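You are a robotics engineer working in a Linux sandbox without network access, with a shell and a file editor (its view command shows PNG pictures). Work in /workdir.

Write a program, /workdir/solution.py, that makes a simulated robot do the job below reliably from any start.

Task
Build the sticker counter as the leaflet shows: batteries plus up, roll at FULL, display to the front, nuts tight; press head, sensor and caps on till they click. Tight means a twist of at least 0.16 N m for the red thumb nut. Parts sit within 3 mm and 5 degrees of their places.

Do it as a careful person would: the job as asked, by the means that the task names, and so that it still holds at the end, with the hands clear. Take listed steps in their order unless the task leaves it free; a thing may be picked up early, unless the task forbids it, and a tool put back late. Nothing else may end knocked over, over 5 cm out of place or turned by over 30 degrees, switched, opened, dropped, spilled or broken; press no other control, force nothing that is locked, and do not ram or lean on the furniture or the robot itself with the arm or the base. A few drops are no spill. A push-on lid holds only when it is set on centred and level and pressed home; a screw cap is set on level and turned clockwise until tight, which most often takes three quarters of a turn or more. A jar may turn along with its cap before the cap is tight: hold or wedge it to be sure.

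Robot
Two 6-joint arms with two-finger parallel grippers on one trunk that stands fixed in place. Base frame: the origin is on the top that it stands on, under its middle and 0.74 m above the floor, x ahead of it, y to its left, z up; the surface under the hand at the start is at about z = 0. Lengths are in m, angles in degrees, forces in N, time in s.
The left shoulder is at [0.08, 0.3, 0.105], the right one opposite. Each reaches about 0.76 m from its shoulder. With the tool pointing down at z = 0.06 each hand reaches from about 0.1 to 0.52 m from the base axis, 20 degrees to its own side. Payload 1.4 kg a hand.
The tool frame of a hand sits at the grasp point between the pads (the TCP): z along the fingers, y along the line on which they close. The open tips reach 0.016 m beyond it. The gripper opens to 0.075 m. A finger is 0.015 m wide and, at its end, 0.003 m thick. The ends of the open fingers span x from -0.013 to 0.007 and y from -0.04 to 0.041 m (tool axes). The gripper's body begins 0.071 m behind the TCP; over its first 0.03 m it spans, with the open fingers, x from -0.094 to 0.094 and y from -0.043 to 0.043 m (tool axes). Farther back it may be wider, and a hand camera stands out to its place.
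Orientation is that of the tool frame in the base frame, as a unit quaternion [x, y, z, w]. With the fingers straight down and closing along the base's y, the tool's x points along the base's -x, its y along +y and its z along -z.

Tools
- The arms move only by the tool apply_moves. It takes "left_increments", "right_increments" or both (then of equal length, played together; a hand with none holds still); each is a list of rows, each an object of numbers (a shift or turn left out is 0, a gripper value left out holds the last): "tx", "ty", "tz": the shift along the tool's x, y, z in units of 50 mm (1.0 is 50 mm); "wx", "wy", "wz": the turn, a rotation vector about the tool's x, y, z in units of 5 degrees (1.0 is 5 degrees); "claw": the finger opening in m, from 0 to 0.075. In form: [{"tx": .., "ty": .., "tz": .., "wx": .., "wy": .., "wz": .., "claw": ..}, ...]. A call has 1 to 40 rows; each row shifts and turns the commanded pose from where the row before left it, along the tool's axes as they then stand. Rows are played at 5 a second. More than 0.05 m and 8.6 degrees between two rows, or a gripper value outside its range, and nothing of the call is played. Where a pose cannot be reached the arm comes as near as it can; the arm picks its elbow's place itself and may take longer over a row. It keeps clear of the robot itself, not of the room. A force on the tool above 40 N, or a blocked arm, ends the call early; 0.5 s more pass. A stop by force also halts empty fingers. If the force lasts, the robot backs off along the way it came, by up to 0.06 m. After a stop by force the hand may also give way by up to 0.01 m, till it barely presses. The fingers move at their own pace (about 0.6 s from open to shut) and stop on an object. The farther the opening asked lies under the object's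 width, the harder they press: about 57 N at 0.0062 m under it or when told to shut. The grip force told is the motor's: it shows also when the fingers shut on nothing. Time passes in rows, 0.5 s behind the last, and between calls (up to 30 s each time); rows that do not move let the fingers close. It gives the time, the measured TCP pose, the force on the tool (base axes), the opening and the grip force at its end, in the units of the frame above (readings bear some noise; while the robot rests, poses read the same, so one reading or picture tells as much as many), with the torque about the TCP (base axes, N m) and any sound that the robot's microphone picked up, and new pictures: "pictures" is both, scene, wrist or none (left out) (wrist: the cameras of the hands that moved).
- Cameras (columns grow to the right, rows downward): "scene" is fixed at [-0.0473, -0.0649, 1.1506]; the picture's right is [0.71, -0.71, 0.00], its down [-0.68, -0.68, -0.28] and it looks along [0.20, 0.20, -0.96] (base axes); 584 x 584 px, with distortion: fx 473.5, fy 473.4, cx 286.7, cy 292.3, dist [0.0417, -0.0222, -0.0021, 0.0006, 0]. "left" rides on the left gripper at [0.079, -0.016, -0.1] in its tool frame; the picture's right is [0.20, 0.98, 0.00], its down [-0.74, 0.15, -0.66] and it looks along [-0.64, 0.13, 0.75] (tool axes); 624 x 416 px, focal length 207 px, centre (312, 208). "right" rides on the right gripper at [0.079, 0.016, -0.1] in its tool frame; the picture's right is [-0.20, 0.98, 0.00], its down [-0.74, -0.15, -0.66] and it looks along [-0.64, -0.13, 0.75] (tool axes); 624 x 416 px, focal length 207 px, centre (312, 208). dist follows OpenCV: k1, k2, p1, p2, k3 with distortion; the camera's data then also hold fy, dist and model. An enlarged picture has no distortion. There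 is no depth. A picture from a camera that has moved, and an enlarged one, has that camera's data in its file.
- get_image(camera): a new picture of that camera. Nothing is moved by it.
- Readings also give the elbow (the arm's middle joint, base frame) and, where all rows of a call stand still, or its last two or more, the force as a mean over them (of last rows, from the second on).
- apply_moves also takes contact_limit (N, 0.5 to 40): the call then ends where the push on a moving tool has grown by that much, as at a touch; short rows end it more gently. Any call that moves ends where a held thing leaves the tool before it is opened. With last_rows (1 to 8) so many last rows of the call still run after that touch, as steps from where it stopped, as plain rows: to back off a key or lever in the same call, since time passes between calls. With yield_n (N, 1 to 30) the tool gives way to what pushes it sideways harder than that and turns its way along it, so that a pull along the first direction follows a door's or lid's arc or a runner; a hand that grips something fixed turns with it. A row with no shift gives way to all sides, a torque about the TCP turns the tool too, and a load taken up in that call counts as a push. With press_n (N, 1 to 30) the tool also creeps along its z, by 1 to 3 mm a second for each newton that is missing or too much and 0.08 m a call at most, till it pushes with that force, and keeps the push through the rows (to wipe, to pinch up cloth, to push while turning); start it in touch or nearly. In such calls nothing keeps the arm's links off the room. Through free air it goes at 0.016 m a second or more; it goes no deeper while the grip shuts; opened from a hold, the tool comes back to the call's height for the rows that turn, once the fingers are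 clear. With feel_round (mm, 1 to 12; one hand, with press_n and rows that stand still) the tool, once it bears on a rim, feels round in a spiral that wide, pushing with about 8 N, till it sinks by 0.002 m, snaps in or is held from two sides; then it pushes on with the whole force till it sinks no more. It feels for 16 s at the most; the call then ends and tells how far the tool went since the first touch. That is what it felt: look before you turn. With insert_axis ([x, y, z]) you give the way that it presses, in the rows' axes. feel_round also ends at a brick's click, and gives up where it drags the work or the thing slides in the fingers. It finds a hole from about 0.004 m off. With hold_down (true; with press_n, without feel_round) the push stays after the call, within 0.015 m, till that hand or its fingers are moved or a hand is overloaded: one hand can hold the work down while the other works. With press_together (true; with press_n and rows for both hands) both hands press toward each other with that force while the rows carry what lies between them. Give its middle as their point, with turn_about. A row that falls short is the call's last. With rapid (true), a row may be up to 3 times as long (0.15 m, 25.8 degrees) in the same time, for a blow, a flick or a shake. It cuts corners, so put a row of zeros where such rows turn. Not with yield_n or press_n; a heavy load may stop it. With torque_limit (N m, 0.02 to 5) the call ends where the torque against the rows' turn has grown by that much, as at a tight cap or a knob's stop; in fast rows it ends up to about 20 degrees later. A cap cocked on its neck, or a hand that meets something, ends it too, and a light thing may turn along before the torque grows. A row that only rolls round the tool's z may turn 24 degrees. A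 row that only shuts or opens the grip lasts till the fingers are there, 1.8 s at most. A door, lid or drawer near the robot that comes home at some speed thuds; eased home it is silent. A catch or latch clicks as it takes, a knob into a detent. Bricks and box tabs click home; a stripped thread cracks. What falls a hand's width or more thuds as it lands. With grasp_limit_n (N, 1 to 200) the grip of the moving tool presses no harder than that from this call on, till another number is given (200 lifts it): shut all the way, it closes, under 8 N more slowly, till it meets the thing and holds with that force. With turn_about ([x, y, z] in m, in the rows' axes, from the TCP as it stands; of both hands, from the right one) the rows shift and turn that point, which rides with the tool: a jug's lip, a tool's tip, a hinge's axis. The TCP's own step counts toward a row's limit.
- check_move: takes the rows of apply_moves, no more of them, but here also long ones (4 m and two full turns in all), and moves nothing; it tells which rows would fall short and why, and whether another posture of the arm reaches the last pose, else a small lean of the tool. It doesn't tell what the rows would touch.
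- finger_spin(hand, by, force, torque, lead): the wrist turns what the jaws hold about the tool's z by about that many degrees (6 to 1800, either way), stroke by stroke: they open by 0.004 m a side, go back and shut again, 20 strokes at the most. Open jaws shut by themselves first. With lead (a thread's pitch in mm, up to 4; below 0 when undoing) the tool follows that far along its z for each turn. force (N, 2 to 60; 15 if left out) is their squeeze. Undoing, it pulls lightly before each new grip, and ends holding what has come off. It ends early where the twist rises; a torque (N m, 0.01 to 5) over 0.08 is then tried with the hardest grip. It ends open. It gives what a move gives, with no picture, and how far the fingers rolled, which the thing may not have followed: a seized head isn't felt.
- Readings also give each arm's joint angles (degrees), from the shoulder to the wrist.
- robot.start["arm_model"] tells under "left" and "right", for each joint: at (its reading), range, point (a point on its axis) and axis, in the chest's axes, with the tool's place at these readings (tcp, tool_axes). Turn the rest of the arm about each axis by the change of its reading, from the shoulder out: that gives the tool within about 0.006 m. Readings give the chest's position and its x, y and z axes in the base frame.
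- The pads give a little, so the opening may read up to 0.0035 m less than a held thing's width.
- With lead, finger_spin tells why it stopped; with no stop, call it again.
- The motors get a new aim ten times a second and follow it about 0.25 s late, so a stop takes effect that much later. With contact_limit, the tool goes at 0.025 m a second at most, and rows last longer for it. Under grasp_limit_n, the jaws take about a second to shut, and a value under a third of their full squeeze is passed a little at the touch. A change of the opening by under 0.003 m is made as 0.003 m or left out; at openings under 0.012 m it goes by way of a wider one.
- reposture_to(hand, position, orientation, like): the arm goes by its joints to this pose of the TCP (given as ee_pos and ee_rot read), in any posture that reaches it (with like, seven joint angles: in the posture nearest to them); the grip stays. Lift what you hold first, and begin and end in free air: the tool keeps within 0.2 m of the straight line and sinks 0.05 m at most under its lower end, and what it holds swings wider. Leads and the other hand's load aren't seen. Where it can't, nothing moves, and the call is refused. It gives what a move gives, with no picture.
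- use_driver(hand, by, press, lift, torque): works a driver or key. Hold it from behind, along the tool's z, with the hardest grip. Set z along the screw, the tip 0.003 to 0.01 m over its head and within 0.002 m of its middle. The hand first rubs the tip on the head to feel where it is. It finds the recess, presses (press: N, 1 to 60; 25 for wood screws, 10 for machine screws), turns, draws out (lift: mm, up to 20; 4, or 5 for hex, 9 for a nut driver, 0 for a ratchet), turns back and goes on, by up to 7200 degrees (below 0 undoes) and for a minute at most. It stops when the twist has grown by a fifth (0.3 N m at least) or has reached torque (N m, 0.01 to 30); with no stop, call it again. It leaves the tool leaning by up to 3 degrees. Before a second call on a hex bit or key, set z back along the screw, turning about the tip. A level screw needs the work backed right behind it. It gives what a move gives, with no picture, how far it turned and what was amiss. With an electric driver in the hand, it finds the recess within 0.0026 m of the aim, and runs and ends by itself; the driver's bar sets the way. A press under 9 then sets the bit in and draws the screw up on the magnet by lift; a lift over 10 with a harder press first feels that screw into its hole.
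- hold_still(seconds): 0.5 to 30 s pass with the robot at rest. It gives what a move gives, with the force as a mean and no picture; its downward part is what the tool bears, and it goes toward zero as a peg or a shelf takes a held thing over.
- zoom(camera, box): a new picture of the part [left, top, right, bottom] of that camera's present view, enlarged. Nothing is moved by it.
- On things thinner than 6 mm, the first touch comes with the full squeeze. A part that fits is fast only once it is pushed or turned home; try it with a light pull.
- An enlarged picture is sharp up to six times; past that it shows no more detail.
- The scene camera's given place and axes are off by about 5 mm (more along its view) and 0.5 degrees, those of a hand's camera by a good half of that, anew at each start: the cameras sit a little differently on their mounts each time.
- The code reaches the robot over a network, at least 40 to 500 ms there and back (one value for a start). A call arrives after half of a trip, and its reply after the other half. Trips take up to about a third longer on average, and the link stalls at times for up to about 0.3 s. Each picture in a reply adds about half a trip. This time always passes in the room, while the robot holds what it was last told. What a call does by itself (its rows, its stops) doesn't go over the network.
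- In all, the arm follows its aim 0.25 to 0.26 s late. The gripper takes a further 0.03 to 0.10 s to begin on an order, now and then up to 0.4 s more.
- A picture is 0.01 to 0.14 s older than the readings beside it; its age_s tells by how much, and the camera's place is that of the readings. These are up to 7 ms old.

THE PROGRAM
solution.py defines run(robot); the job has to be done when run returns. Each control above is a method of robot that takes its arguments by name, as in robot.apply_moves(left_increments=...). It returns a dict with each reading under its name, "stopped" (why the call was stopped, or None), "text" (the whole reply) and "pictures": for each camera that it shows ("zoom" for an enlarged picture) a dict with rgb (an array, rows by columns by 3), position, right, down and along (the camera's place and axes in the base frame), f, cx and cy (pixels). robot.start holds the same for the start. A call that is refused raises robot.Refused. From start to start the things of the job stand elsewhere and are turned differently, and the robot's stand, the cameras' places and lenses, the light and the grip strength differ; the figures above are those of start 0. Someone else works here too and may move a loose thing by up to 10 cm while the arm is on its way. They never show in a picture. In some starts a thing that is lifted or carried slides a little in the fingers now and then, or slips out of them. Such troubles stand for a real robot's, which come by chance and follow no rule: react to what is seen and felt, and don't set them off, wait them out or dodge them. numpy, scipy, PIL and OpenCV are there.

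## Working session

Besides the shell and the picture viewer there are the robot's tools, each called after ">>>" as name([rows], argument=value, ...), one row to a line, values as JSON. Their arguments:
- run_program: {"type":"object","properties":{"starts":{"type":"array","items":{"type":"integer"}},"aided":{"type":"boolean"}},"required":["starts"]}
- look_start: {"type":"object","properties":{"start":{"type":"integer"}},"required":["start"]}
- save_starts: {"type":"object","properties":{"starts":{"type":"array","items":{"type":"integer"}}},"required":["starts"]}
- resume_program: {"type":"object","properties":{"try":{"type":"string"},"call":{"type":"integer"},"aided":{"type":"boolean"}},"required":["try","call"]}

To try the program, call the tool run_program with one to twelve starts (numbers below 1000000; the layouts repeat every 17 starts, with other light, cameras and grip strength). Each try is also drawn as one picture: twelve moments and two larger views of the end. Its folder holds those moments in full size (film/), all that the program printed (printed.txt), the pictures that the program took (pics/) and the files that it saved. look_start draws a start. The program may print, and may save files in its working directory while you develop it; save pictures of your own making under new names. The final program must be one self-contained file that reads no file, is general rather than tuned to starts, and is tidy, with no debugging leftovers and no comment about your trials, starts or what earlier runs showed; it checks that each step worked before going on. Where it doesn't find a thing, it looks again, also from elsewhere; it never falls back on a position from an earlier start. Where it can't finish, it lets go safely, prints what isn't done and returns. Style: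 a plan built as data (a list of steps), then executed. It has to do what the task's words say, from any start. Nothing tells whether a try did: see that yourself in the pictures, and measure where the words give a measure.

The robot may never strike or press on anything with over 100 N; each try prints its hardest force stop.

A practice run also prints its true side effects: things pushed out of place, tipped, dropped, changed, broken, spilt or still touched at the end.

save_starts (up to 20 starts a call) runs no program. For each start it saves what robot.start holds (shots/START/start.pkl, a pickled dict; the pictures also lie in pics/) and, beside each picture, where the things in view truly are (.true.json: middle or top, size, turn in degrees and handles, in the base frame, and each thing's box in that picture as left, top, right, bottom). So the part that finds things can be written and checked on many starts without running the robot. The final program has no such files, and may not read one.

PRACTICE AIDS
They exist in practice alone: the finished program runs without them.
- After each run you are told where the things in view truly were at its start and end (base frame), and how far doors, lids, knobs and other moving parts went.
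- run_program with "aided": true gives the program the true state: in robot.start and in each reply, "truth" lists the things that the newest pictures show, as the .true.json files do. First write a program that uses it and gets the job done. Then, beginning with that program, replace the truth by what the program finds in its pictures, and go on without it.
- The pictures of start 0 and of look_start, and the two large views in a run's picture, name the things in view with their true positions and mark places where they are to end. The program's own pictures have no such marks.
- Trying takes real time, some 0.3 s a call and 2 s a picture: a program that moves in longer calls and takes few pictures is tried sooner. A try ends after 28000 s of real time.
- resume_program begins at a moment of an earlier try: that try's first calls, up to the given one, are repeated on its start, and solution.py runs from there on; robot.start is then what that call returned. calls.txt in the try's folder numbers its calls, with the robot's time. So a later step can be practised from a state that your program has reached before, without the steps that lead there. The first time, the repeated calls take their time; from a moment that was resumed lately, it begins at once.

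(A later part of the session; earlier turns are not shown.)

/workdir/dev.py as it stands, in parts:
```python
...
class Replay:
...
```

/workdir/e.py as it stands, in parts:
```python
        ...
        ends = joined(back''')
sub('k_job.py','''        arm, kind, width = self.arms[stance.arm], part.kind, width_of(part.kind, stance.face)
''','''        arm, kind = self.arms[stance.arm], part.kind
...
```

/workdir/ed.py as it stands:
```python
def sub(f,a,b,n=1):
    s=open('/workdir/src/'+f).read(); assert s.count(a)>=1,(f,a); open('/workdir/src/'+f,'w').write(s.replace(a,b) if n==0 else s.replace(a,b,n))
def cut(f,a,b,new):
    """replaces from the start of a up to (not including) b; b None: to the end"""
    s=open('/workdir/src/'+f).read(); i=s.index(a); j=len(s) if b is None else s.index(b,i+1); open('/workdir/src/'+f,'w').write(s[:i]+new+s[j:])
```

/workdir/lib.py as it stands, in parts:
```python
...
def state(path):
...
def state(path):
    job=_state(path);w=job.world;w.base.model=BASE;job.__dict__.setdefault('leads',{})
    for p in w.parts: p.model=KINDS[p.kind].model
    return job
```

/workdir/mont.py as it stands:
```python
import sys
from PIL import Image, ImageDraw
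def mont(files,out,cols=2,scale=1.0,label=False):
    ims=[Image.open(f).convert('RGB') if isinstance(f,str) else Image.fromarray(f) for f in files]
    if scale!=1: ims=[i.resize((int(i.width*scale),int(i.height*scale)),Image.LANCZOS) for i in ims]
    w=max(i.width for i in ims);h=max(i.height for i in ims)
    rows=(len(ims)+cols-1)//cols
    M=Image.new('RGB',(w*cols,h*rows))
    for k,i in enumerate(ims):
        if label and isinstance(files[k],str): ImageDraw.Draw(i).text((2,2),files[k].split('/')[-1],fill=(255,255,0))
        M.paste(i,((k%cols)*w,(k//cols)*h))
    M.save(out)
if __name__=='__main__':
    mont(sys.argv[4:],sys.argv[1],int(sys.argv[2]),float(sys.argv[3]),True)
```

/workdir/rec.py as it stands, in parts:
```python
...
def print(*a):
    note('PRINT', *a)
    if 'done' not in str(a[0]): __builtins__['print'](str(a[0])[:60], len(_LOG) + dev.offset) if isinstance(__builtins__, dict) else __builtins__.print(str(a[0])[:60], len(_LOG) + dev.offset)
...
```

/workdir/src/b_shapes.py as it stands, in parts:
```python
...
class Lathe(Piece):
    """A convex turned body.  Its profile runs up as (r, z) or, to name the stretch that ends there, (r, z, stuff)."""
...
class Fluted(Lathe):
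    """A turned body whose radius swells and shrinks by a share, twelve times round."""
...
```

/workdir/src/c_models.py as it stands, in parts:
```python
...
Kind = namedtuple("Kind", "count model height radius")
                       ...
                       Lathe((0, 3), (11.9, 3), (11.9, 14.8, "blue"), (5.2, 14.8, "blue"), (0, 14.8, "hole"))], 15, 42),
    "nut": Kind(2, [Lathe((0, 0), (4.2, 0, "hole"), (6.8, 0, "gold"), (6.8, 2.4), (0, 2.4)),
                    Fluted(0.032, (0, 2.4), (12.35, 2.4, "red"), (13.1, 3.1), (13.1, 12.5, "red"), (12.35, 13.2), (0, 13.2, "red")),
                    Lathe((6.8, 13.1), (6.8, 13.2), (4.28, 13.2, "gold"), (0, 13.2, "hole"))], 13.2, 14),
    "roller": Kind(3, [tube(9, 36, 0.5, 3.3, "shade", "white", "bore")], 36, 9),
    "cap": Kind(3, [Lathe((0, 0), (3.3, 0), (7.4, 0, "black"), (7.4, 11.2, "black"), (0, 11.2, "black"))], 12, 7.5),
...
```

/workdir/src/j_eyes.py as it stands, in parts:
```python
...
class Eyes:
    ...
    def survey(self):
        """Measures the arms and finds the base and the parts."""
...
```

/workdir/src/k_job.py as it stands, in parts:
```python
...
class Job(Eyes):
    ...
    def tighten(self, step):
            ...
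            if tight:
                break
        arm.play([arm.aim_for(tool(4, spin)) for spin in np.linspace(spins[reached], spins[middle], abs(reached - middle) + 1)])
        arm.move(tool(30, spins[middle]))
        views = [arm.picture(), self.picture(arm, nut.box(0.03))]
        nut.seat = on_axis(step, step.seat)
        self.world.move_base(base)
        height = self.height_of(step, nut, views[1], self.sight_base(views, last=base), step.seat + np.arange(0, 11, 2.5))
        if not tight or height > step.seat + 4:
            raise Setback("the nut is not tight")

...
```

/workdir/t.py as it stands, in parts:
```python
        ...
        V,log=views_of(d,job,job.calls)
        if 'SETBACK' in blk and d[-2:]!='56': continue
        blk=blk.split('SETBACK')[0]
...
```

```bash
cd /workdir; python3 - <<'E'
from ed import *
cut('c_models.py','''    "nut": Kind(2,''','''    "roller": Kind''','''    "nut": Kind(2, [Lathe((0, 0), (4.35, 0, "hole"), (6.9, 0, "gold"), (6.9, 2.2), (0, 2.2)),
                    Fluted(0.032, (0, 2.2), (12.57, 2.2, "red"), (13.33, 2.9), (13.33, 12.5, "red"), (12.57, 13.2), (0, 13.2, "red")),
                    Lathe((6.92, 13.1), (6.92, 13.2), (4.36, 13.2, "gold"), (0, 13.2, "hole"))], 13.2, 14),
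''')
E
sed -i "s/if 'SETBACK' in blk and d\[-2:\]!='56': continue/if ('SETBACK' in blk and d[-2:]!='56') or blk.count('gripped')>1+(d[-2:]=='56'): continue/" t.py
(OMP_NUM_THREADS=1 python3 t.py 0 > v/o1.txt 2>&1 & OMP_NUM_THREADS=1 python3 t.py 1 > v/o2.txt 2>&1; wait); cat v/o1.txt v/o2.txt
```

```text
49 hover 0.60 z 3.9 (old 8.3) IN z 94.6 along x -0.3 placed 0.63 95.5 placed 0.68 87.1
49 hover 0.62 z 4.1 (old 9.1) IN z 94.2 along x 1.5 placed 0.59 94.4 placed 0.64 86.3
51 hover 0.68 z -0.5 (old 4.) seen [ -0.3   2.6 100.5] IN z 94.1 along x -0.9 placed 0.63 94.1 placed 0.64 86.7
51 hover 0.65 z 0.4 (old 5.1) IN z 94.1 along x -0.4 placed 0.62 94.1 placed 0.69 86.6
53 hover 0.58 z 0.8 (old 5.8) seen [ -0.8   1.3 100.3] IN z 94.6 along x -0.2 placed 0.60 95.0 placed 0.65 86.6
53 hover 0.61 z 0.7 (old 4.2) IN z 94.5 along x -0.4 placed 0.57 94.6 placed 0.65 86.4
55 hover 0.64 z -0.5 (old 0.9) seen [  1.8   1.3 100.8] IN z 94.1 along x -0.4 placed 0.61 94.1 placed 0.64 86.5
55 hover 0.65 z -0.4 (old 3.2) IN z 93.9 along x 0.2 placed 0.64 93.4 placed 0.64 86.7
57 hover 0.63 z -0.2 (old 4.6) seen [ -0.5   3.2 100.6] seen [ 0.2  2.3 99.7] seen [  0.3   3.  100. ] IN z 93.7 along x -1.0 placed 0.62 93.6 placed 0.63 86.8
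57 hover 0.65 z -0.4 (old 1.2) seen [  1.2   2.4 100.4] IN z 94.0 along x -0.2 placed 0.62 93.5 placed 0.69 86.6
59 hover 0.62 z 1.2 (old 5.6) IN z 94.3 along x -0.2 placed 0.64 94.4 placed 0.67 86.7
59 hover 0.61 z 0.7 (old 5.) seen [ 0.3 -0.5 98.7] IN z 94.3 along x -0.2 placed 0.61 94.3 placed 0.63 86.6
50 hover 0.63 z -0.2 (old 4.7) seen [-0.2  0.5 98.7] seen [-0.6  0.2 94.3] seen [-0.6  0.5 94.5] IN z 94.2 along x -0.4 placed 0.62 94.5 placed 0.66 86.9
52 hover 0.68 z -0.5 (old 4.4) IN z 93.6 along x -0.3 placed 0.63 93.8 placed 0.65 86.8
52 hover 0.63 z 0.1 (old 2.) IN z 94.4 along x -0.5 placed 0.64 93.9 placed 0.66 86.5
54 hover 0.61 z -1.5 (old 2.3) IN z 93.9 along x -0.2 placed 0.54 94.2 placed 0.55 86.5
54 hover 0.64 z -0.1 (old 2.3) IN z 92.7 along x 0.7 placed 0.61 92.6 placed 0.62 86.1
56 hover 0.63 z -0.1 (old 4.6) seen [  2.1   4.3 100.2] seen [  1.    3.5 100.2] seen [  0.7   3.1 100.5]
56 hover 0.67 z 0.7 (old 4.8) seen [  1.2   2.4 100.9] IN z 94.3 along x -0.0 placed 0.64 93.6 placed 0.68 86.4
58 hover 0.64 z -0.6 (old 4.2) IN z 93.9 along x 0.6 placed 0.59 94.1 placed 0.72 86.4
58 hover 0.63 z -0.7 (old 2.4) seen [  1.   -2.5 100.4] IN z 94.4 along x 0.1 placed 0.63 94.1 placed 0.65 86.4
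60 hover 0.64 z 1.3 (old 6.4) IN z 94.5 along x 0.2 placed 0.63 94.5 placed 0.66 86.7
60 hover 0.71 z -3.0 (old -2.3) seen [ 0.   0.8 98. ] IN z 93.9 along x 0.0 placed 0.62 93.2 placed 0.62 86.4
```

```bash
cd /workdir; python3 - <<'E'
from ed import *
sub('k_job.py',"if not tight or height > step.seat + 4:","if not tight or height > step.seat + 3:")
E
cat x3.py; cat > t.py <<'E'
import sys,time
import lib
from lib import *
N=[]
lib.note=lambda *a:N.append(a)
for s in sys.argv[1:]:
    d='runs/025_start'+s
    old=state(d+'/state00.pkl');N.clear()
    r=Replay(d,old.calls);job=Job(r);t=time.process_time()
    try: job.survey();end='ok'
    except Replay.End as e: end='END %s'%e
    print(s,end[:8],r.i,old.calls,'cpu %.0f'%(time.process_time()-t),len(job.world.parts),[a[-1] for a in N if 'found' in a[0] and a[1]=='nut'],[l.split()[-1] for l in open(d+'/notes.txt') if 'found nut' in l][:2],[a[3] for a in N if 'inspect' in a[0] and a[1]=='nut'],flush=True)
E
(OMP_NUM_THREADS=1 python3 t.py 49 50 51 > v/o1.txt 2>&1 & OMP_NUM_THREADS=1 python3 t.py 56 59 60 > v/o2.txt 2>&1; wait); cat v/o1.txt v/o2.txt
```

```text
# drops every part once, at a random moment of its first carry
CHAINS = [[0, 1, 2, 3, 17], [4, 6, 8, 10, 5, 9], [14, 17, 15, 18, 12], [3, 2, 12, 17, 14]]
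_dice = None; _armed = [False]
_follow = Arm.follow
def follow(self, joints, step, **options):
    if self.load is None or not _armed[0]: return _follow(self, joints, step, **options)
    _armed[0] = False
    aims, poses = [self.aim], forward(self.side, joints)
    for T, after in itertools.zip_longest(poses, poses[1:]):
        if after is None or len(line(aims[-1], after, step)) > 1: aims += line(aims[-1], T, step)
    n = int(_dice.integers(2, len(aims)))
    aims = aims[:n + 3]
    rows = [dict(zip(ROW_NAMES, (untwist(inv(a) @ b) / ROW_UNITS).tolist())) for a, b in zip(aims, aims[1:])][:40]
    rows[max(0, len(rows) - 3)]['claw'] = min(.075, self.width + .012)
    self.take(self.call('apply_moves', **{self.side + '_increments': rows})); self.aim = self.read
    self.stopped = 'left the tool'
    raise Setback('DROPPED')
Arm.follow = follow
def _run(robot):
    global _dice
    h = int(sum(robot.start['left_ee_pos'] + robot.start['right_ee_pos']) * 1e4 + .5); _dice = np.random.default_rng(h)
    job = Job(robot); job.survey(); dev.save(job, 0); failed = []

    for k in CHAINS[h % 4]:
        step = PLAN[k]
        if k == 9: step = step._replace(seat=32, gates=(100,))
        if k == 12: step = step._replace(gates=(100,))
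        note(step.name.upper()); _armed[0] = True
        if k == 9: PLAN_.append(step)
        if not job.persist(step): failed.append(step.name); job.leave()
        if len(_LOG) > 800: break
    job.leave(); dev.save(job, 20); print('FAILED', failed) if failed else print('ALL OK')
PLAN_ = PLAN
Job.tighten = lambda self, step: None
49 END call 46 47 cpu 29 20 ['0.61', '0.55'] ['0.72', '0.68'] []
50 END call 46 51 cpu 31 19 ['0.60', '0.44'] ['0.74', '0.54'] ['0.60 -> 0.00 sup 0.00']
51 END  42 42 cpu 29 20 ['0.63', '0.60'] ['0.75', '0.72'] []
56 END  40 40 cpu 30 20 ['0.59', '0.57'] ['0.71', '0.69'] []
59 END  46 46 cpu 31 20 ['0.59', '0.59'] ['0.71', '0.71'] []
60 END  47 47 cpu 34 19 ['0.59', '0.55'] ['0.70', '0.68'] ['0.59 -> 0.00 sup 0.00']
```

```bash
cd /workdir; ls; wc -l src/*; cat t.py; cat mk.sh; cat lib.py
```

```text
c1.py
c3.py
chk.py
close_raw.pkl
d1.py
dev.py
disp.py
ds.py
e.py
ed.py
exp_head.py
f.sh
fake0.py
fake1.py
geo2.py
geo5.py
grab.py
kin.py
lib.py
m1.py
mk.sh
mont.py
n.sh
old
pics
rec.py
runs
shots
smoke.py
solution.py
src
st.py
start0
sv.py
t.py
t2.py
tq.py
v
w1.py
x1.py
x2.py
x3.py
   156 src/a_geom.py
   203 src/b_shapes.py
   141 src/c_models.py
   126 src/d_fit.py
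   148 src/e_calib.py
   287 src/f_detect.py
   188 src/g_arm.py
   152 src/h_world.py
   305 src/i_plan.py
   255 src/j_eyes.py
   387 src/k_job.py
    14 src/l_run.py
  2362 total
import sys,time
import lib
from lib import *
N=[]
lib.note=lambda *a:N.append(a)
for s in sys.argv[1:]:
    d='runs/025_start'+s
    old=state(d+'/state00.pkl');N.clear()
    r=Replay(d,old.calls);job=Job(r);t=time.process_time()
    try: job.survey();end='ok'
    except Replay.End as e: end='END %s'%e
    print(s,end[:8],r.i,old.calls,'cpu %.0f'%(time.process_time()-t),len(job.world.parts),[a[-1] for a in N if 'found' in a[0] and a[1]=='nut'],[l.split()[-1] for l in open(d+'/notes.txt') if 'found nut' in l][:2],[a[3] for a in N if 'inspect' in a[0] and a[1]=='nut'],flush=True)
#!/bin/bash
# mk.sh [LAST [STATE]]: development build
cd /workdir; cat src/[a-y]_*.py rec.py > solution.py
echo "dev.LAST = ${1:-20}" >> solution.py
[ -n "$2" ] && echo "dev.STATE = '$2'" >> solution.py
python3 -c "import ast;ast.parse(open('solution.py').read())"
# loads the parts in src/ into one namespace for offline work
import glob as _g
from dev import *
class dev:
    show=staticmethod(lambda *a:0);setback=staticmethod(lambda *a:0)
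def note(*a):
    if 'heard' not in str(a[0]): print(*[('%.3g' % x) if isinstance(x, float) else x for x in a])
for _f in sorted(_g.glob('/workdir/src/[a-y]_*.py')): exec(compile(open(_f).read(),_f,'exec'))
from mont import mont
def draw(view,model,T,sc=1,col=(255,0,0),im=None,px=4,others=()):
    im=cv2.resize(view.rgb.astype(np.uint8),None,fx=sc,fy=sc,interpolation=cv2.INTER_CUBIC) if im is None else im
    for u in outline(model,T,view,px,others).uv: cv2.circle(im,tuple(np.round(((u+.5)*sc-.5)*16).astype(int)),10,col,-1,cv2.LINE_AA,4)
    return im
import gzip
def state(path):
    class U(pickle.Unpickler):
        def persistent_load(s,name): return None if name=='robot' else globals()[name]
    job=U(gzip.open(path,'rb')).load()
    for k,v in dict(upset=False,subject=None).items(): job.__dict__.setdefault(k,v)
    job.world.__dict__.setdefault('awkward',[]);job.world.__dict__.setdefault('clutter',job.world.bare&False);job.__dict__.setdefault('last_seen',{})
    for k in ('broad','top'): job.world.__dict__.setdefault(k,None)
    job.world.__dict__.setdefault('empty',job.world.bare.copy())
    for a in job.arms: a.__dict__.setdefault('shut',False);a.__dict__.setdefault('way_in',a.read[:3,3])
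    for p in job.world.parts: p.clicked=False;p.model=KINDS[p.kind].model
    return job
def views_of(d,job,first=0):
    """call number -> view, as the program had it"""
    st,log=load(d,False);A={a.side:a for a in job.arms};V={}
    for a in job.arms: a.take(st)
    for i,(n,kw,r) in enumerate(log):
        if isinstance(r,str): continue
        if 'left_ee_pos' in r:
            for a in job.arms: a.take(r)
        if n in('zoom','get_image') and kw['camera'] in A and i+1>=first:
            a=A[kw['camera']];p=list(r['pictures'].values())[0];v=View(dict(p,rgb=rd(p['file'])));v.arm=a;v.read=a.read;v.T=a.kinematics.camera(v);v.screens=[(hand_screen(a.width),inv(a.kinematics.mount))];v.enlarged=n=='zoom';v.tool=v.T@inv(a.kinematics.mount);v.width=a.width
            V[i+1]=v
    return V,log
def up(im): return np.ascontiguousarray(im[::-1,::-1])
U6=np.repeat([DEG,MM],3)

def cases(pattern,tag):
    """recorded close-range measurements, with the world as it was"""
    for d in sorted(glob.glob('/workdir/runs/'+pattern)):
        job=state(d+'/state00.pkl');A={a.side:a for a in job.arms};w=job.world
        for c in pickle.load(open(d+'/close.pkl','rb')):
            if c['tag']!=tag: continue
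            w.base.T=c['base'];w.parts=[]
            for kind,T,seat,grip in c['parts']: p=Thing(kind,T);p.seat=seat;p.grip=grip;w.parts.append(p)
            c['part']=w.parts[c['subject']] if c['subject'] is not None else None
            def make(x):
                a=A[x['side']];v=View(dict(x['pic'],rgb=rd('/workdir/'+x['pic']['file'])));v.arm=a;a.read=v.read=x['read'];a.width=x['width'];v.T=a.kinematics.camera(v)
                v.screens=[(hand_screen(a.width),inv(a.kinematics.mount))];v.enlarged=v.f>230;v.white=table_colour(v,w.screens(),a.white);return v
            c['id']='%s:%d'%(d.split('start')[1],c['views'][-1]['call']);c['get']=lambda c=c:[make(x) for x in c['views']]
            yield c,job
_state=state
def state(path):
    job=_state(path);w=job.world;w.base.model=BASE;job.__dict__.setdefault('leads',{})
    for p in w.parts: p.model=KINDS[p.kind].model
    return job
```

```bash
cd /workdir; cat src/a_geom.py src/b_shapes.py src/c_models.py
```

```text
"""Builds the sticker counter of the leaflet with a two-armed robot."""
import itertools
from collections import Counter, namedtuple

import cv2
import numpy as np
from scipy.ndimage import map_coordinates
from scipy.spatial import ConvexHull
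from scipy.spatial.transform import Rotation

MM = 0.001
DEG = np.pi / 180
UP = np.array([0.0, 0.0, 1.0])
SIDE = {"left": 1, "right": -1}


# ---------------------------------------------------------------- poses

def rot(vector):
    return cv2.Rodrigues(np.asarray(vector, float))[0]


def pose(R=None, p=(0, 0, 0)):
    T = np.eye(4)
    T[:3, 3] = p
    if R is not None:
        T[:3, :3] = R
    return T


def upright(x, y, z=0.0, yaw=0.0):
    return pose(rot(UP * yaw), (x, y, z))


def inv(T):
    return pose(T[:3, :3].T, -T[:3, :3].T @ T[:3, 3])


def put(T, points):
    return np.asarray(points, float) @ T[:3, :3].T + T[:3, 3]


def put_each(poses, points):
    return points @ poses[..., :3, :3].swapaxes(-1, -2) + poses[..., None, :3, 3]


def shifted(T, by):
    return pose(None, by) @ T


def twist(x):
    """The pose for a rotation vector x[:3] and a shift x[3:]."""
    return pose(rot(x[:3]), x[3:])


def untwist(T):
    return np.r_[Rotation.from_matrix(T[:3, :3]).as_rotvec(), T[:3, 3]]


def heading(T):
    return np.arctan2(T[1, 0], T[0, 0])


def wrap(angle, period=2 * np.pi):
    return (angle + period / 2) % period - period / 2


def norm(v):
    return np.sqrt(np.einsum("...i,...i", v, v))


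def unit(v):
    return v / np.maximum(norm(v), 1e-12)[..., None]


def grid(*axes):
    return np.stack(np.meshgrid(*axes, indexing="ij"), -1).reshape(-1, len(axes))


def turn_onto(a, b):
    """The rotation vector that turns the direction a onto b."""
    return unit(np.cross(a, b)) * np.arctan2(norm(np.cross(a, b)), a @ b)


def tool_rot(yaw, lean):
    """Fingers down and closing level; they lean forward along the heading yaw."""
    return rot(UP * yaw) @ rot([0, np.pi - lean, 0])


# ---------------------------------------------------------------- kinematics

JOINT_LOW = np.array([-148, -88, 2, -88, -88, -118]) * DEG
JOINT_HIGH = np.array([148, 118, 175, 88, 88, 118]) * DEG
JOINT_AXES = np.eye(3)[[2, 1, 1, 1, 2, 0]]
JOINT_RATES = [np.pad(np.cross(np.eye(3), axis), (0, 1)) for axis in JOINT_AXES]
LINKS = np.array([[0.02, 0, 0], [0, 0, 0.264], [0.245, 0, 0.06], [0.074, 0, 0], [0, 0, 0]])
FLANGE = pose(rot([0, np.pi / 2, 0])) @ pose(None, (0.044, 0, 0.1663))


def shoulder(side):
    return np.array([0.06, 0.3 * SIDE[side], 0.105])


def reach_to(X):
    """How far out points lie from the nearer shoulder."""
    return np.hypot(X[..., 0] - 0.06, abs(X[..., 1]) - 0.3)


def joint_frames(side, q):
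    """The frames of the six joints and, last, of the tool, for joint angles q[..., 6]."""
    frames, T = [], np.eye(4)
    angles = np.moveaxis(q - [0, 0, np.pi / 2, 0, 0, 0], -1, 0)[..., None, None]
    for link, K, angle in zip([shoulder(side), *LINKS], JOINT_RATES, angles):
        T = T @ (pose(None, link) + np.sin(angle) * K + (1 - np.cos(angle)) * (K @ K))
        frames.append(T)
    return frames + [T @ FLANGE]


def forward(side, q):
    return joint_frames(side, q)[-1]


def inverse(side, T):
    """Joint angles (elbow up) for tool poses T[..., 4, 4]; NaN where out of reach."""
    x, y, z, p = (T[..., :3, k] for k in range(4))
    w = p - 0.1663 * z - 0.044 * x - shoulder(side)
    q1 = np.arctan2(w[..., 1], w[..., 0])
    out = np.stack([np.cos(q1), np.sin(q1), 0 * q1], -1)
    across = np.cross(UP, out)
    q5 = np.arcsin(np.clip((z * across).sum(-1), -1, 1))
    pitch = np.arctan2(-z[..., 2], (z * out).sum(-1))
    q6 = np.arctan2((x * across).sum(-1), (y * across).sum(-1))
    r = np.hypot(w[..., 0], w[..., 1]) - 0.02 - 0.074 * np.cos(pitch)
    h = w[..., 2] + 0.074 * np.sin(pitch)
    d, upper, fore = np.hypot(r, h), 0.264, np.hypot(0.245, 0.06)
    with np.errstate(invalid="ignore"):
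        q2 = np.arctan2(r, h) - np.arccos((upper**2 + d**2 - fore**2) / (2 * upper * d))
        q3 = np.pi - np.arccos((upper**2 + fore**2 - d**2) / (2 * upper * fore)) + np.arctan2(0.06, 0.245)
    return np.stack([q1, q2, q3, pitch + np.pi / 2 - q2 - q3, q5, q6], -1)


def joint_margin(q):
    """How far (rad) the joints are from their ends and the elbow from being straight."""
    gap = np.minimum(q - JOINT_LOW, JOINT_HIGH - q).min(-1)
    return np.nan_to_num(np.minimum(gap, (q[..., 2] - 35 * DEG) / 2), nan=-1.0)


def body_gap(side, q):
    """How far the hand's camera and body are from where the robot holds them off its own shoulder, the arm from the
    mast, and a drawn-back elbow from swinging out beyond the arm's foot, where a wall may stand."""
    frames, foot = joint_frames(side, q), shoulder(side)
    X = put_each(frames[-1], np.array([[94, -21 * SIDE[side], -76], [-22, 0, -62]]) * MM) - foot
    hand = (np.hypot(norm(X[..., :2]), (X[..., 2] - 8 * MM).clip(0)) - np.array([69, 118]) * MM).min(-1)
    mast = norm(np.linspace(foot[:2], frames[3][..., :2, 3], 16)).min(0) - 0.072
    return np.min([hand, mast, np.where(q[..., 1] < 0, 0.375 - SIDE[side] * frames[2][..., 1, 3], 1)], 0)


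# ---------------------------------------------------------------- shapes (given in mm)
# A model is a list of pieces.  A piece tells its edges and its skin as seen from an
# eye, the planes that bound it (for hiding) and its distance from points.
BOX_EDGES = [(E[0], a * E[1], b * E[2]) for E in (np.roll(np.eye(3), -k, 0) for k in range(3)) for a in (-1, 1) for b in (-1, 1)]


def spaced(a, b, step):
    n = max(2, int(norm(b - a) / step))
    return a + (b - a) * ((np.arange(n) + 0.5) / n)[:, None]


def circle(n):
    angle = np.arange(n) * 2 * np.pi / n
    return np.c_[np.cos(angle), np.sin(angle), 0 * angle]


def along_line(a, b, normal, step):
    X = spaced(a, b, step)
    return X, 0 * X + unit(b - a), 0 * X + normal


class Piece:
    planes = None
    dark = False
    reach = 0.0  # how far from the model's origin it hides things

    def edges(self, eye, step):
        return ()

    def skin(self, eye, step):
        return ()


class Ring(Piece):
    """The rim of a hole in a top face."""

    def __init__(self, r, z, x=0, y=0):
        self.centre, self.r = np.array([x, y, z]) * MM, r * MM

    def edges(self, eye, step):
        N = circle(int(np.clip(2 * np.pi * self.r / step, 10, 90)))
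        yield self.centre + self.r * N, np.cross(UP, N), N


class Lathe(Piece):
    """A convex turned body.  Its profile runs up as (r, z) or, to name the stretch that ends there, (r, z, stuff)."""

    def __init__(self, *profile, x=0, y=0):
        self.axis, self.profile = np.array([x, y, 0]) * MM, np.array([point[:2] for point in profile]) * MM
        self.stuffs = [point[2] if len(point) > 2 else None for point in profile[1:]]
        self.normals = unit(np.diff(self.profile, axis=0))[:, ::-1] * [1, -1]
        low, (self.r, high) = self.profile[:, 1].min(), self.profile.max(0)
        self.centre, self.half = self.axis + UP * (low + high) / 2, (high - low) / 2
        self.reach = np.hypot(norm(self.axis) + self.r, high)
        N = np.r_[circle(12), [UP, -UP]]
        self.planes = np.c_[N, N @ self.centre + np.r_[[0.9 * self.r] * 12, [self.half - 0.2 * MM] * 2]]

    def around(self, point, normals, eye, step):
        """Points round the body at a point of its profile, their radial directions and how squarely the eye sees them."""
        N = circle(int(np.clip(2 * np.pi * point[0] / step, 10, 90)))
        X = self.axis + point[0] * N + point[1] * UP
        return X, N, np.max([(unit(eye - X) * (out * N + up * UP)).sum(1) for out, up in normals], 0)

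    def edges(self, eye, step):
        for k in range(1, len(self.normals)):
            X, N, facing = self.around(self.profile[k], self.normals[k - 1:k + 1], eye, step)
            yield X[facing > 0.03], np.cross(UP, N)[facing > 0.03], N[facing > 0.03]
        sight = eye - self.axis
        for (r, low), (r_high, high) in zip(self.profile, self.profile[1:]):
            if r == r_high and high - low > 2.5 * MM and norm(sight[:2]) > r:
                for k in (-1, 1):
                    n = rot(UP * k * np.arccos(r / norm(sight[:2]))) @ unit(sight * [1, 1, 0])
                    yield along_line(self.axis + r * n + low * UP, self.axis + r * n + high * UP, n, step)

    def skin(self, eye, step):
        for a, b, normal, stuff in zip(self.profile, self.profile[1:], self.normals, self.stuffs):
            if stuff is not None:
                X, _, facing = map(np.concatenate, zip(*[self.around(p, [normal], eye, step) for p in spaced(a, b, step)]))
                yield stuff, X[facing > max(0.1, 0.6 * facing.max())]

    def distance(self, X):
        d = X - self.centre
        return gap_to_box([norm(d[..., :2]) - self.r, abs(d[..., 2]) - self.half])


class Fluted(Lathe):
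    """A turned body whose radius swells and shrinks by a share, twelve times round."""

    def __init__(self, share, *profile):
        super().__init__(*profile)
        self.share = share

    def edges(self, eye, step):
        for k in range(1, len(self.normals)):
            X, N, facing = self.around(self.profile[k], self.normals[k - 1:k + 1], eye, step)
            X = X + N * self.profile[k, 0] * self.share * np.cos(12 * np.arctan2(N[:, 1:2], N[:, :1]))
            D = unit(np.cross(UP, N) - N * 12 * self.share * np.sin(12 * np.arctan2(N[:, 1:2], N[:, :1])))
            yield X[facing > 0.1], D[facing > 0.1], N[facing > 0.1]


def post(r, z0, z1, bevel=0, x=0, y=0):
    return Lathe((r, z0), (r, z1 - bevel), *[(r - bevel, z1)] * (bevel > 0), (0, z1), x=x, y=y)


def tube(r, height, bevel, bore, wall, end, hole):
    return Lathe((0, 0), (bore, 0, hole), (r, 0, end), (r, height - bevel, wall),
                 *[(r - bevel, height)] * (bevel > 0), (bore, height, end), (0, height, hole))


class Block(Piece):
    """A box whose edges are rounded with the radius soft; stuff names its faces across x, y and z."""

    def __init__(self, sx, sy, z0, z1, x=0, y=0, soft=0, stuff=None, dark=False):
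        self.centre, self.half = np.array([x, y, (z0 + z1) / 2]) * MM, np.array([sx, sy, z1 - z0]) * MM / 2
        self.soft, self.stuff, self.dark, self.reach = soft * MM, stuff, dark, norm(abs(self.centre) + self.half)
        N = np.r_[np.eye(3), -np.eye(3)]
        self.planes = np.c_[N, N @ self.centre + np.tile(self.half, 2) - 0.2 * MM - 0.45 * self.soft]

    def edges(self, eye, step):
        half = self.half - self.soft
        for along, u, v in BOX_EDGES:
            middle = self.centre + half * (u + v)
            a, b = (eye - middle) @ u, (eye - middle) @ v
            faces = int(a > self.soft) + int(b > self.soft)
            if faces == 0 or (faces == 2 and self.soft > 1.2 * MM):
                continue
            n = (b * u - a * v) * np.sign(b - a) / np.hypot(a, b)
            middle = middle + self.soft * (0.7 * (u + v) if faces == 2 else n)
            yield along_line(middle - half * along, middle + half * along, n, step)

    def skin(self, eye, step):
        ticks = [spaced(np.array([-h]), np.array([h]), step)[:, 0] for h in self.half]
        facing = np.sign(eye - self.centre) * self.half
        for k in np.flatnonzero(abs(eye - self.centre) > self.half + 0.2 * norm(eye - self.centre)):
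            if self.stuff[k] is not None:
                yield self.stuff[k], self.centre + grid(*ticks[:k], [facing[k]], *ticks[k + 1:])

    def distance(self, X):
        return gap_to_box([abs(X[..., k] - self.centre[k]) - self.half[k] for k in range(3)])


class Wire(Piece):
    """An outline given by its corners, with the direction in which the outside lies."""

    def __init__(self, corners, outward, dark=False):
        self.corners, self.outward, self.dark = np.array(corners) * MM, np.array(outward, float), dark
        self.centre = self.corners.mean(0)

    def edges(self, eye, step):
        for a, b in zip(self.corners, self.corners[1:]):
            yield along_line(a, b, self.outward, step)


class Hull(Piece):
    """A convex body that only hides things."""

    def __init__(self, corners):
        self.centre, self.reach = np.mean(corners, 0) * MM, norm(corners).max() * MM
        planes = np.unique(np.round(ConvexHull(np.array(corners) * MM).equations, 6), axis=0)
        self.planes = planes * [1, 1, 1, -1]


class Shifted(Piece):
    """A piece of another model, set in at a place."""

    def __init__(self, piece, by):
        self.piece, self.by, self.centre, self.reach = piece, by, piece.centre + by, piece.reach + norm(by)
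        if piece.planes is not None:
            self.planes = piece.planes + np.outer(piece.planes[:, :3] @ by, [0, 0, 0, 1])

    def edges(self, eye, step):
        return ((X + self.by, D, N) for X, D, N in self.piece.edges(eye - self.by, step))


def gap_to_box(excess):
    return np.sqrt(sum(np.maximum(e, 0) ** 2 for e in excess)) + np.minimum(np.max(excess, 0), 0)


def reach_of(model):
    return max(piece.reach for piece in model)


def hidden(model, eye, X):
    """Which of the points X the model hides from the eye."""
    solid = [piece.planes for piece in model if piece.planes is not None]
    if not solid:
        return np.zeros(len(X), bool)
    planes, firsts = np.concatenate(solid), np.cumsum([0] + [len(planes) for planes in solid[:-1]])
    rate = planes[:, :3] @ (X - eye).T
    t = (planes[:, 3] - planes[:, :3] @ eye)[:, None] / np.where(abs(rate) < 1e-12, 1e-12, rate)
    enter, leave = np.maximum.reduceat(np.where(rate < 0, t, 0), firsts), np.minimum.reduceat(np.where(rate < 0, 1, t), firsts)
    return (np.maximum(enter, 0) < np.minimum(leave, 1)).any(0)


def in_the_way(things, eye, X):
    """Those of the things (model, pose) that come near the lines of sight from an eye to the points X."""
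    if not len(things) or not len(X):
        return []
    middle, places = X.mean(0), np.array([T[:3, 3] for _, T in things]) - eye
    sight = middle - eye
    gaps = norm(places - (places @ sight / (sight @ sight)).clip(0, 1)[:, None] * sight) - norm(X - middle).max()
    return [thing for thing, gap in zip(things, gaps) if gap < reach_of(thing[0])]

# ---------------------------------------------------------------- the kit and the robot

SPINDLES = [(-85, 22), (85, 22)]
PINS = [(-62, -54), (58, -54), (116, -50)]
CELLS = [(-12, 42), (12, 42)]
HOLDER, SOCKET = (0, 42), (0, -54)

BASE = [Block(279.4, 149.1, 2.1, 20, soft=3.7, dark=True), Block(45.8, 21.9, 20, 45.6, *HOLDER), Block(28.6, 32.7, 20, 29.5, *SOCKET)]
BASE += [Ring(7.5, 45.6, *at) for at in CELLS]
BASE += [piece for at in SPINDLES for piece in (post(5, 20, 85.3, 0, *at), post(4, 85.3, 100, 1, *at))]
BASE += [piece for at in PINS for piece in (post(7, 20, 34, 0, *at), post(3, 34, 78, 1, *at))]


def finger_outline(width):
    half = width / 2 / MM
    return [Wire([(x, k * (half + y), z) for x, y, z in corners], np.multiply(outward, (1, k, 1)), dark=True)
            for k in (-1, 1) for corners, outward in (
                ([(6.15, 2.8, 16.07), (6.34, 7.7, -11.8), (6.5, 21.25, -44.45)], (0, 1, 0)),
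                ([(6.33, 0, 15.45), (-4.68, 0, 15.57), (-17.37, 0.05, 1.7), (-36.6, 1.35, -19.5)], (0, -1, 0)))]


def hand_screen(width):
    """What of the hand hides the view of its own camera."""
    half = width / 2 / MM
    tip = [(7, -0.6, 16.8), (7, 3.5, 16.8), (-5.5, -0.6, 16.8), (-5.5, 3.5, 16.8)]
    waist = [(7, -0.6, -12), (7, 8.5, -12), (-31, -0.6, -12), (-31, 8.5, -12)]
    root = [(8, -0.6, -72), (8, 34, -72), (-86, -0.6, -72), (-86, 34, -72)]
    return [Hull([(x, k * (half + y), z) for x, y, z in corners])
            for k in (-1, 1) for corners in (tip + waist, waist + root)] + [Block(110, 120, -200, -62, x=-42)]


def hand_points(width):
    """Points all over the hand and its camera."""
    depths = [16, 11, 5, -2, -10, -19, -29, -40, -49, -60]
    backs = np.interp(depths, [-49, -40, -19.5, 2, 16], [-95, -60, -37, -17.4, -4.7])
    thicks = np.interp(depths, [-60, -49, -40, -12, 16], [35, 29, 20, 7.7, 2.8])
    fingers = [grid(np.linspace(back, 6.5, 3 + int(-back / 10)), k * (width / 2 / MM + np.linspace(0, thick, 2 + int(thick / 15))), [z])
               for z, back, thick in zip(depths, backs, thicks) for k in (-1, 1)]
    return MM * np.concatenate(fingers + [
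        grid(np.linspace(-94, 20, 10), np.linspace(-55, 55, 9), [-71]),
        grid([-94, -37, 20], [-55, 0, 55], [-110, -150]),
        grid([40, 60, 78, 96], [-36, -12, 12, 36], [-84, -115])])


WRIST = MM * np.r_[grid(np.linspace(40, 108, 5), np.linspace(-34, 34, 5), [100]),  # in the frame of the fourth joint
                   grid([-35, 38, 110], [-45, 45], [-45, 50])]
FINGERTIPS = grid([-4.7, 6.5], [0], [16]) * MM
IDLE_HAND = [Block(90, 100, -71, 18, x=-35), Block(225, 115, -260, -71, x=-13)]
STAND = [post(55, 0, 80), post(42, 80, 600)] + [piece for y in (-300, 300) for piece in (Block(75, 205, 0, 8, 60, y), post(30, 0, 150, 0, 60, y))]

Kind = namedtuple("Kind", "count model height radius")
KINDS = {
    "battery": Kind(2, [Lathe((0, 0), (7, 0), (7, 34.5, "green"), (7, 48, "gold"), (6.4, 48.6), (0, 48.6)),
                        Lathe((0, 48.6), (2.7, 48.6), (2.7, 50), (0, 50))], 50, 7),
    "sensor": Kind(1, [Block(22, 26, 0, 54, soft=0.4, stuff=["yellow"] * 3),
                       *[Wire([(11, y, 15), (11, y, 54), (-11, y, 54), (-11, y, 15)], (0, y, 0)) for y in (-2, 2)]], 54, 17),
    "head": Kind(1, [Block(54.8, 31, 0, 62, soft=0.6, stuff=("side", "side", "grey")),
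                     Block(45.8, 1, 38.3, 58.5, y=-15.4, stuff=(None, "display", None)),
                     Wire([(24.4, 12.5, 0), (24.4, -12.5, 0), (-24.4, -12.5, 0), (-24.4, 12.5, 0), (24.4, 12.5, 0)], UP)], 62, 32),
    "bush": Kind(2, [tube(14, 12, 0.5, 5.35, "gold", "gold", "hole")], 12, 14),
    "platter": Kind(2, [Lathe((0, 0), (45, 0, "orange"), (45, 3.6), (44.6, 4), (0, 4, "orange")),
                        Lathe((0, 4), (12.25, 4), (12.25, 34, "orange"), (10.25, 36), (5.2, 36, "orange"), (0, 36, "hole"))], 36, 45),
    "roll": Kind(1, [tube(28.95, 34, 0, 12.65, "print", "cream", "hole"), Ring(14.5, 34)], 34, 29),
    "core": Kind(1, [tube(15.85, 34, 0, 12.7, "brown", "brown", "hole")], 34, 16),
    "flange": Kind(2, [Lathe((0, 0), (42, 0, "clear"), (42, 3), (0, 3, "clear")),
                       Lathe((0, 3), (11.9, 3), (11.9, 14.8, "blue"), (5.2, 14.8, "blue"), (0, 14.8, "hole"))], 15, 42),
    "nut": Kind(2, [Lathe((0, 0), (4.35, 0, "hole"), (6.9, 0, "gold"), (6.9, 2.2), (0, 2.2)),
                    Fluted(0.032, (0, 2.2), (12.57, 2.2, "red"), (13.33, 2.9), (13.33, 12.5, "red"), (12.57, 13.2), (0, 13.2, "red")),
                    Lathe((6.92, 13.1), (6.92, 13.2), (4.36, 13.2, "gold"), (0, 13.2, "hole"))], 13.2, 14),
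    "roller": Kind(3, [tube(9, 36, 0.5, 3.3, "shade", "white", "bore")], 36, 9),
    "cap": Kind(3, [Lathe((0, 0), (3.3, 0), (7.4, 0, "black"), (7.4, 11.2, "black"), (0, 11.2, "black"))], 12, 7.5),
}

BOXES = ("head", "sensor")
DISCS = ("platter", "flange")
TUBES = ("bush", "roll", "core", "roller")  # alike at both ends
HOLLOW = {"cap": (0.25, 0.7), "head": (0.5, 0.93)}  # open at the foot; how far out the hollow and its rim lie

# How a part is held: its width (mm; a box has two), the height of the fingertips over its foot (mm), the squeeze (N).
Grasp = namedtuple("Grasp", "widths tip force")
GRASPS = {
    "battery": Grasp((14,), 31, 60), "sensor": Grasp((26, 22), 32, 60), "head": Grasp((31, 55), 38, 60),
    "bush": Grasp((28,), 3, 30), "platter": Grasp((24.5,), 16, 40), "roll": Grasp((58,), 14, 25),
    "core": Grasp((32,), 16, 12), "flange": Grasp((24,), 5.5, 40), "nut": Grasp((27,), 3, 30),
    "roller": Grasp((18,), 18, 25), "cap": Grasp((15,), 2.5, 40),
}


def half_size(kind):
    body = KINDS[kind]
    return body.model[0].half if kind in BOXES else np.array([body.radius, body.radius, body.height / 2]) * MM


def middle_of(kind, T):
    return put(T, UP * half_size(kind)[2])


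def stands(T):
    return T[2, 2] > 0.97


def overturned(kind, T):
    return T @ pose(rot([0, np.pi, 0]), 2 * half_size(kind)[2] * UP)


def extent(kind, T, direction):
    """How far a part at T reaches from its middle in a direction."""
    reach = abs(direction @ T[:3, :3]) * half_size(kind)
    return reach.sum() if kind in BOXES else norm(reach[:2]) + reach[2]


def underside(kind, T):
    """The height of the lowest point of a part at T."""
    return middle_of(kind, T)[2] - extent(kind, T, UP)


def propped(kind, T):
    """Whether a part is a disc that leans on something."""
    return kind in DISCS and T[2, 2] < 0.995


def resting(kind, R, place):
    """The pose of a part in the attitude R with its middle over a place and its lowest point on that level."""
    return pose(R, place + extent(kind, pose(R), UP) * UP - half_size(kind)[2] * R[:, 2])


def settled(kind, T, place):
    """The pose that a part falls into from the attitude T, with its middle over a place."""
    half, up = half_size(kind), T[2, :3]
    faces = np.diag(np.sign(up)) if kind in BOXES else np.array([unit(up * [1, 1, 0])] * 2 + [UP * np.sign(up[2])])
    return resting(kind, rot(turn_onto(T[:3, :3] @ faces[(faces @ up / half).argmax()], UP)) @ T[:3, :3], place)


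def rests(kind, place, step, falls=0):
    """For standing over a place and for so many ways to have fallen there: the poses, step degrees apart in heading."""
    turns = [(0, 90, 0), (180, 0, 0)][:1 if kind in TUBES else 2]
    turns = {"platter": [(0, 15, 0)], "flange": [(0, 15, 0)], "sensor": [(90, 0, 0), *turns],
             "head": [(90, 0, 0), *turns, (-90, 0, 0), (0, -90, 0)]}.get(kind, turns)
    return [[resting(kind, rot(UP * yaw * DEG) @ R, place) for yaw in range(0, 360 if kind in BOXES or abs(R[2, 2]) < 0.99 else 1, step)]
            for R in (rot(np.multiply(turn, DEG)) for turn in [(0, 0, 0), *turns[:falls]])]
```

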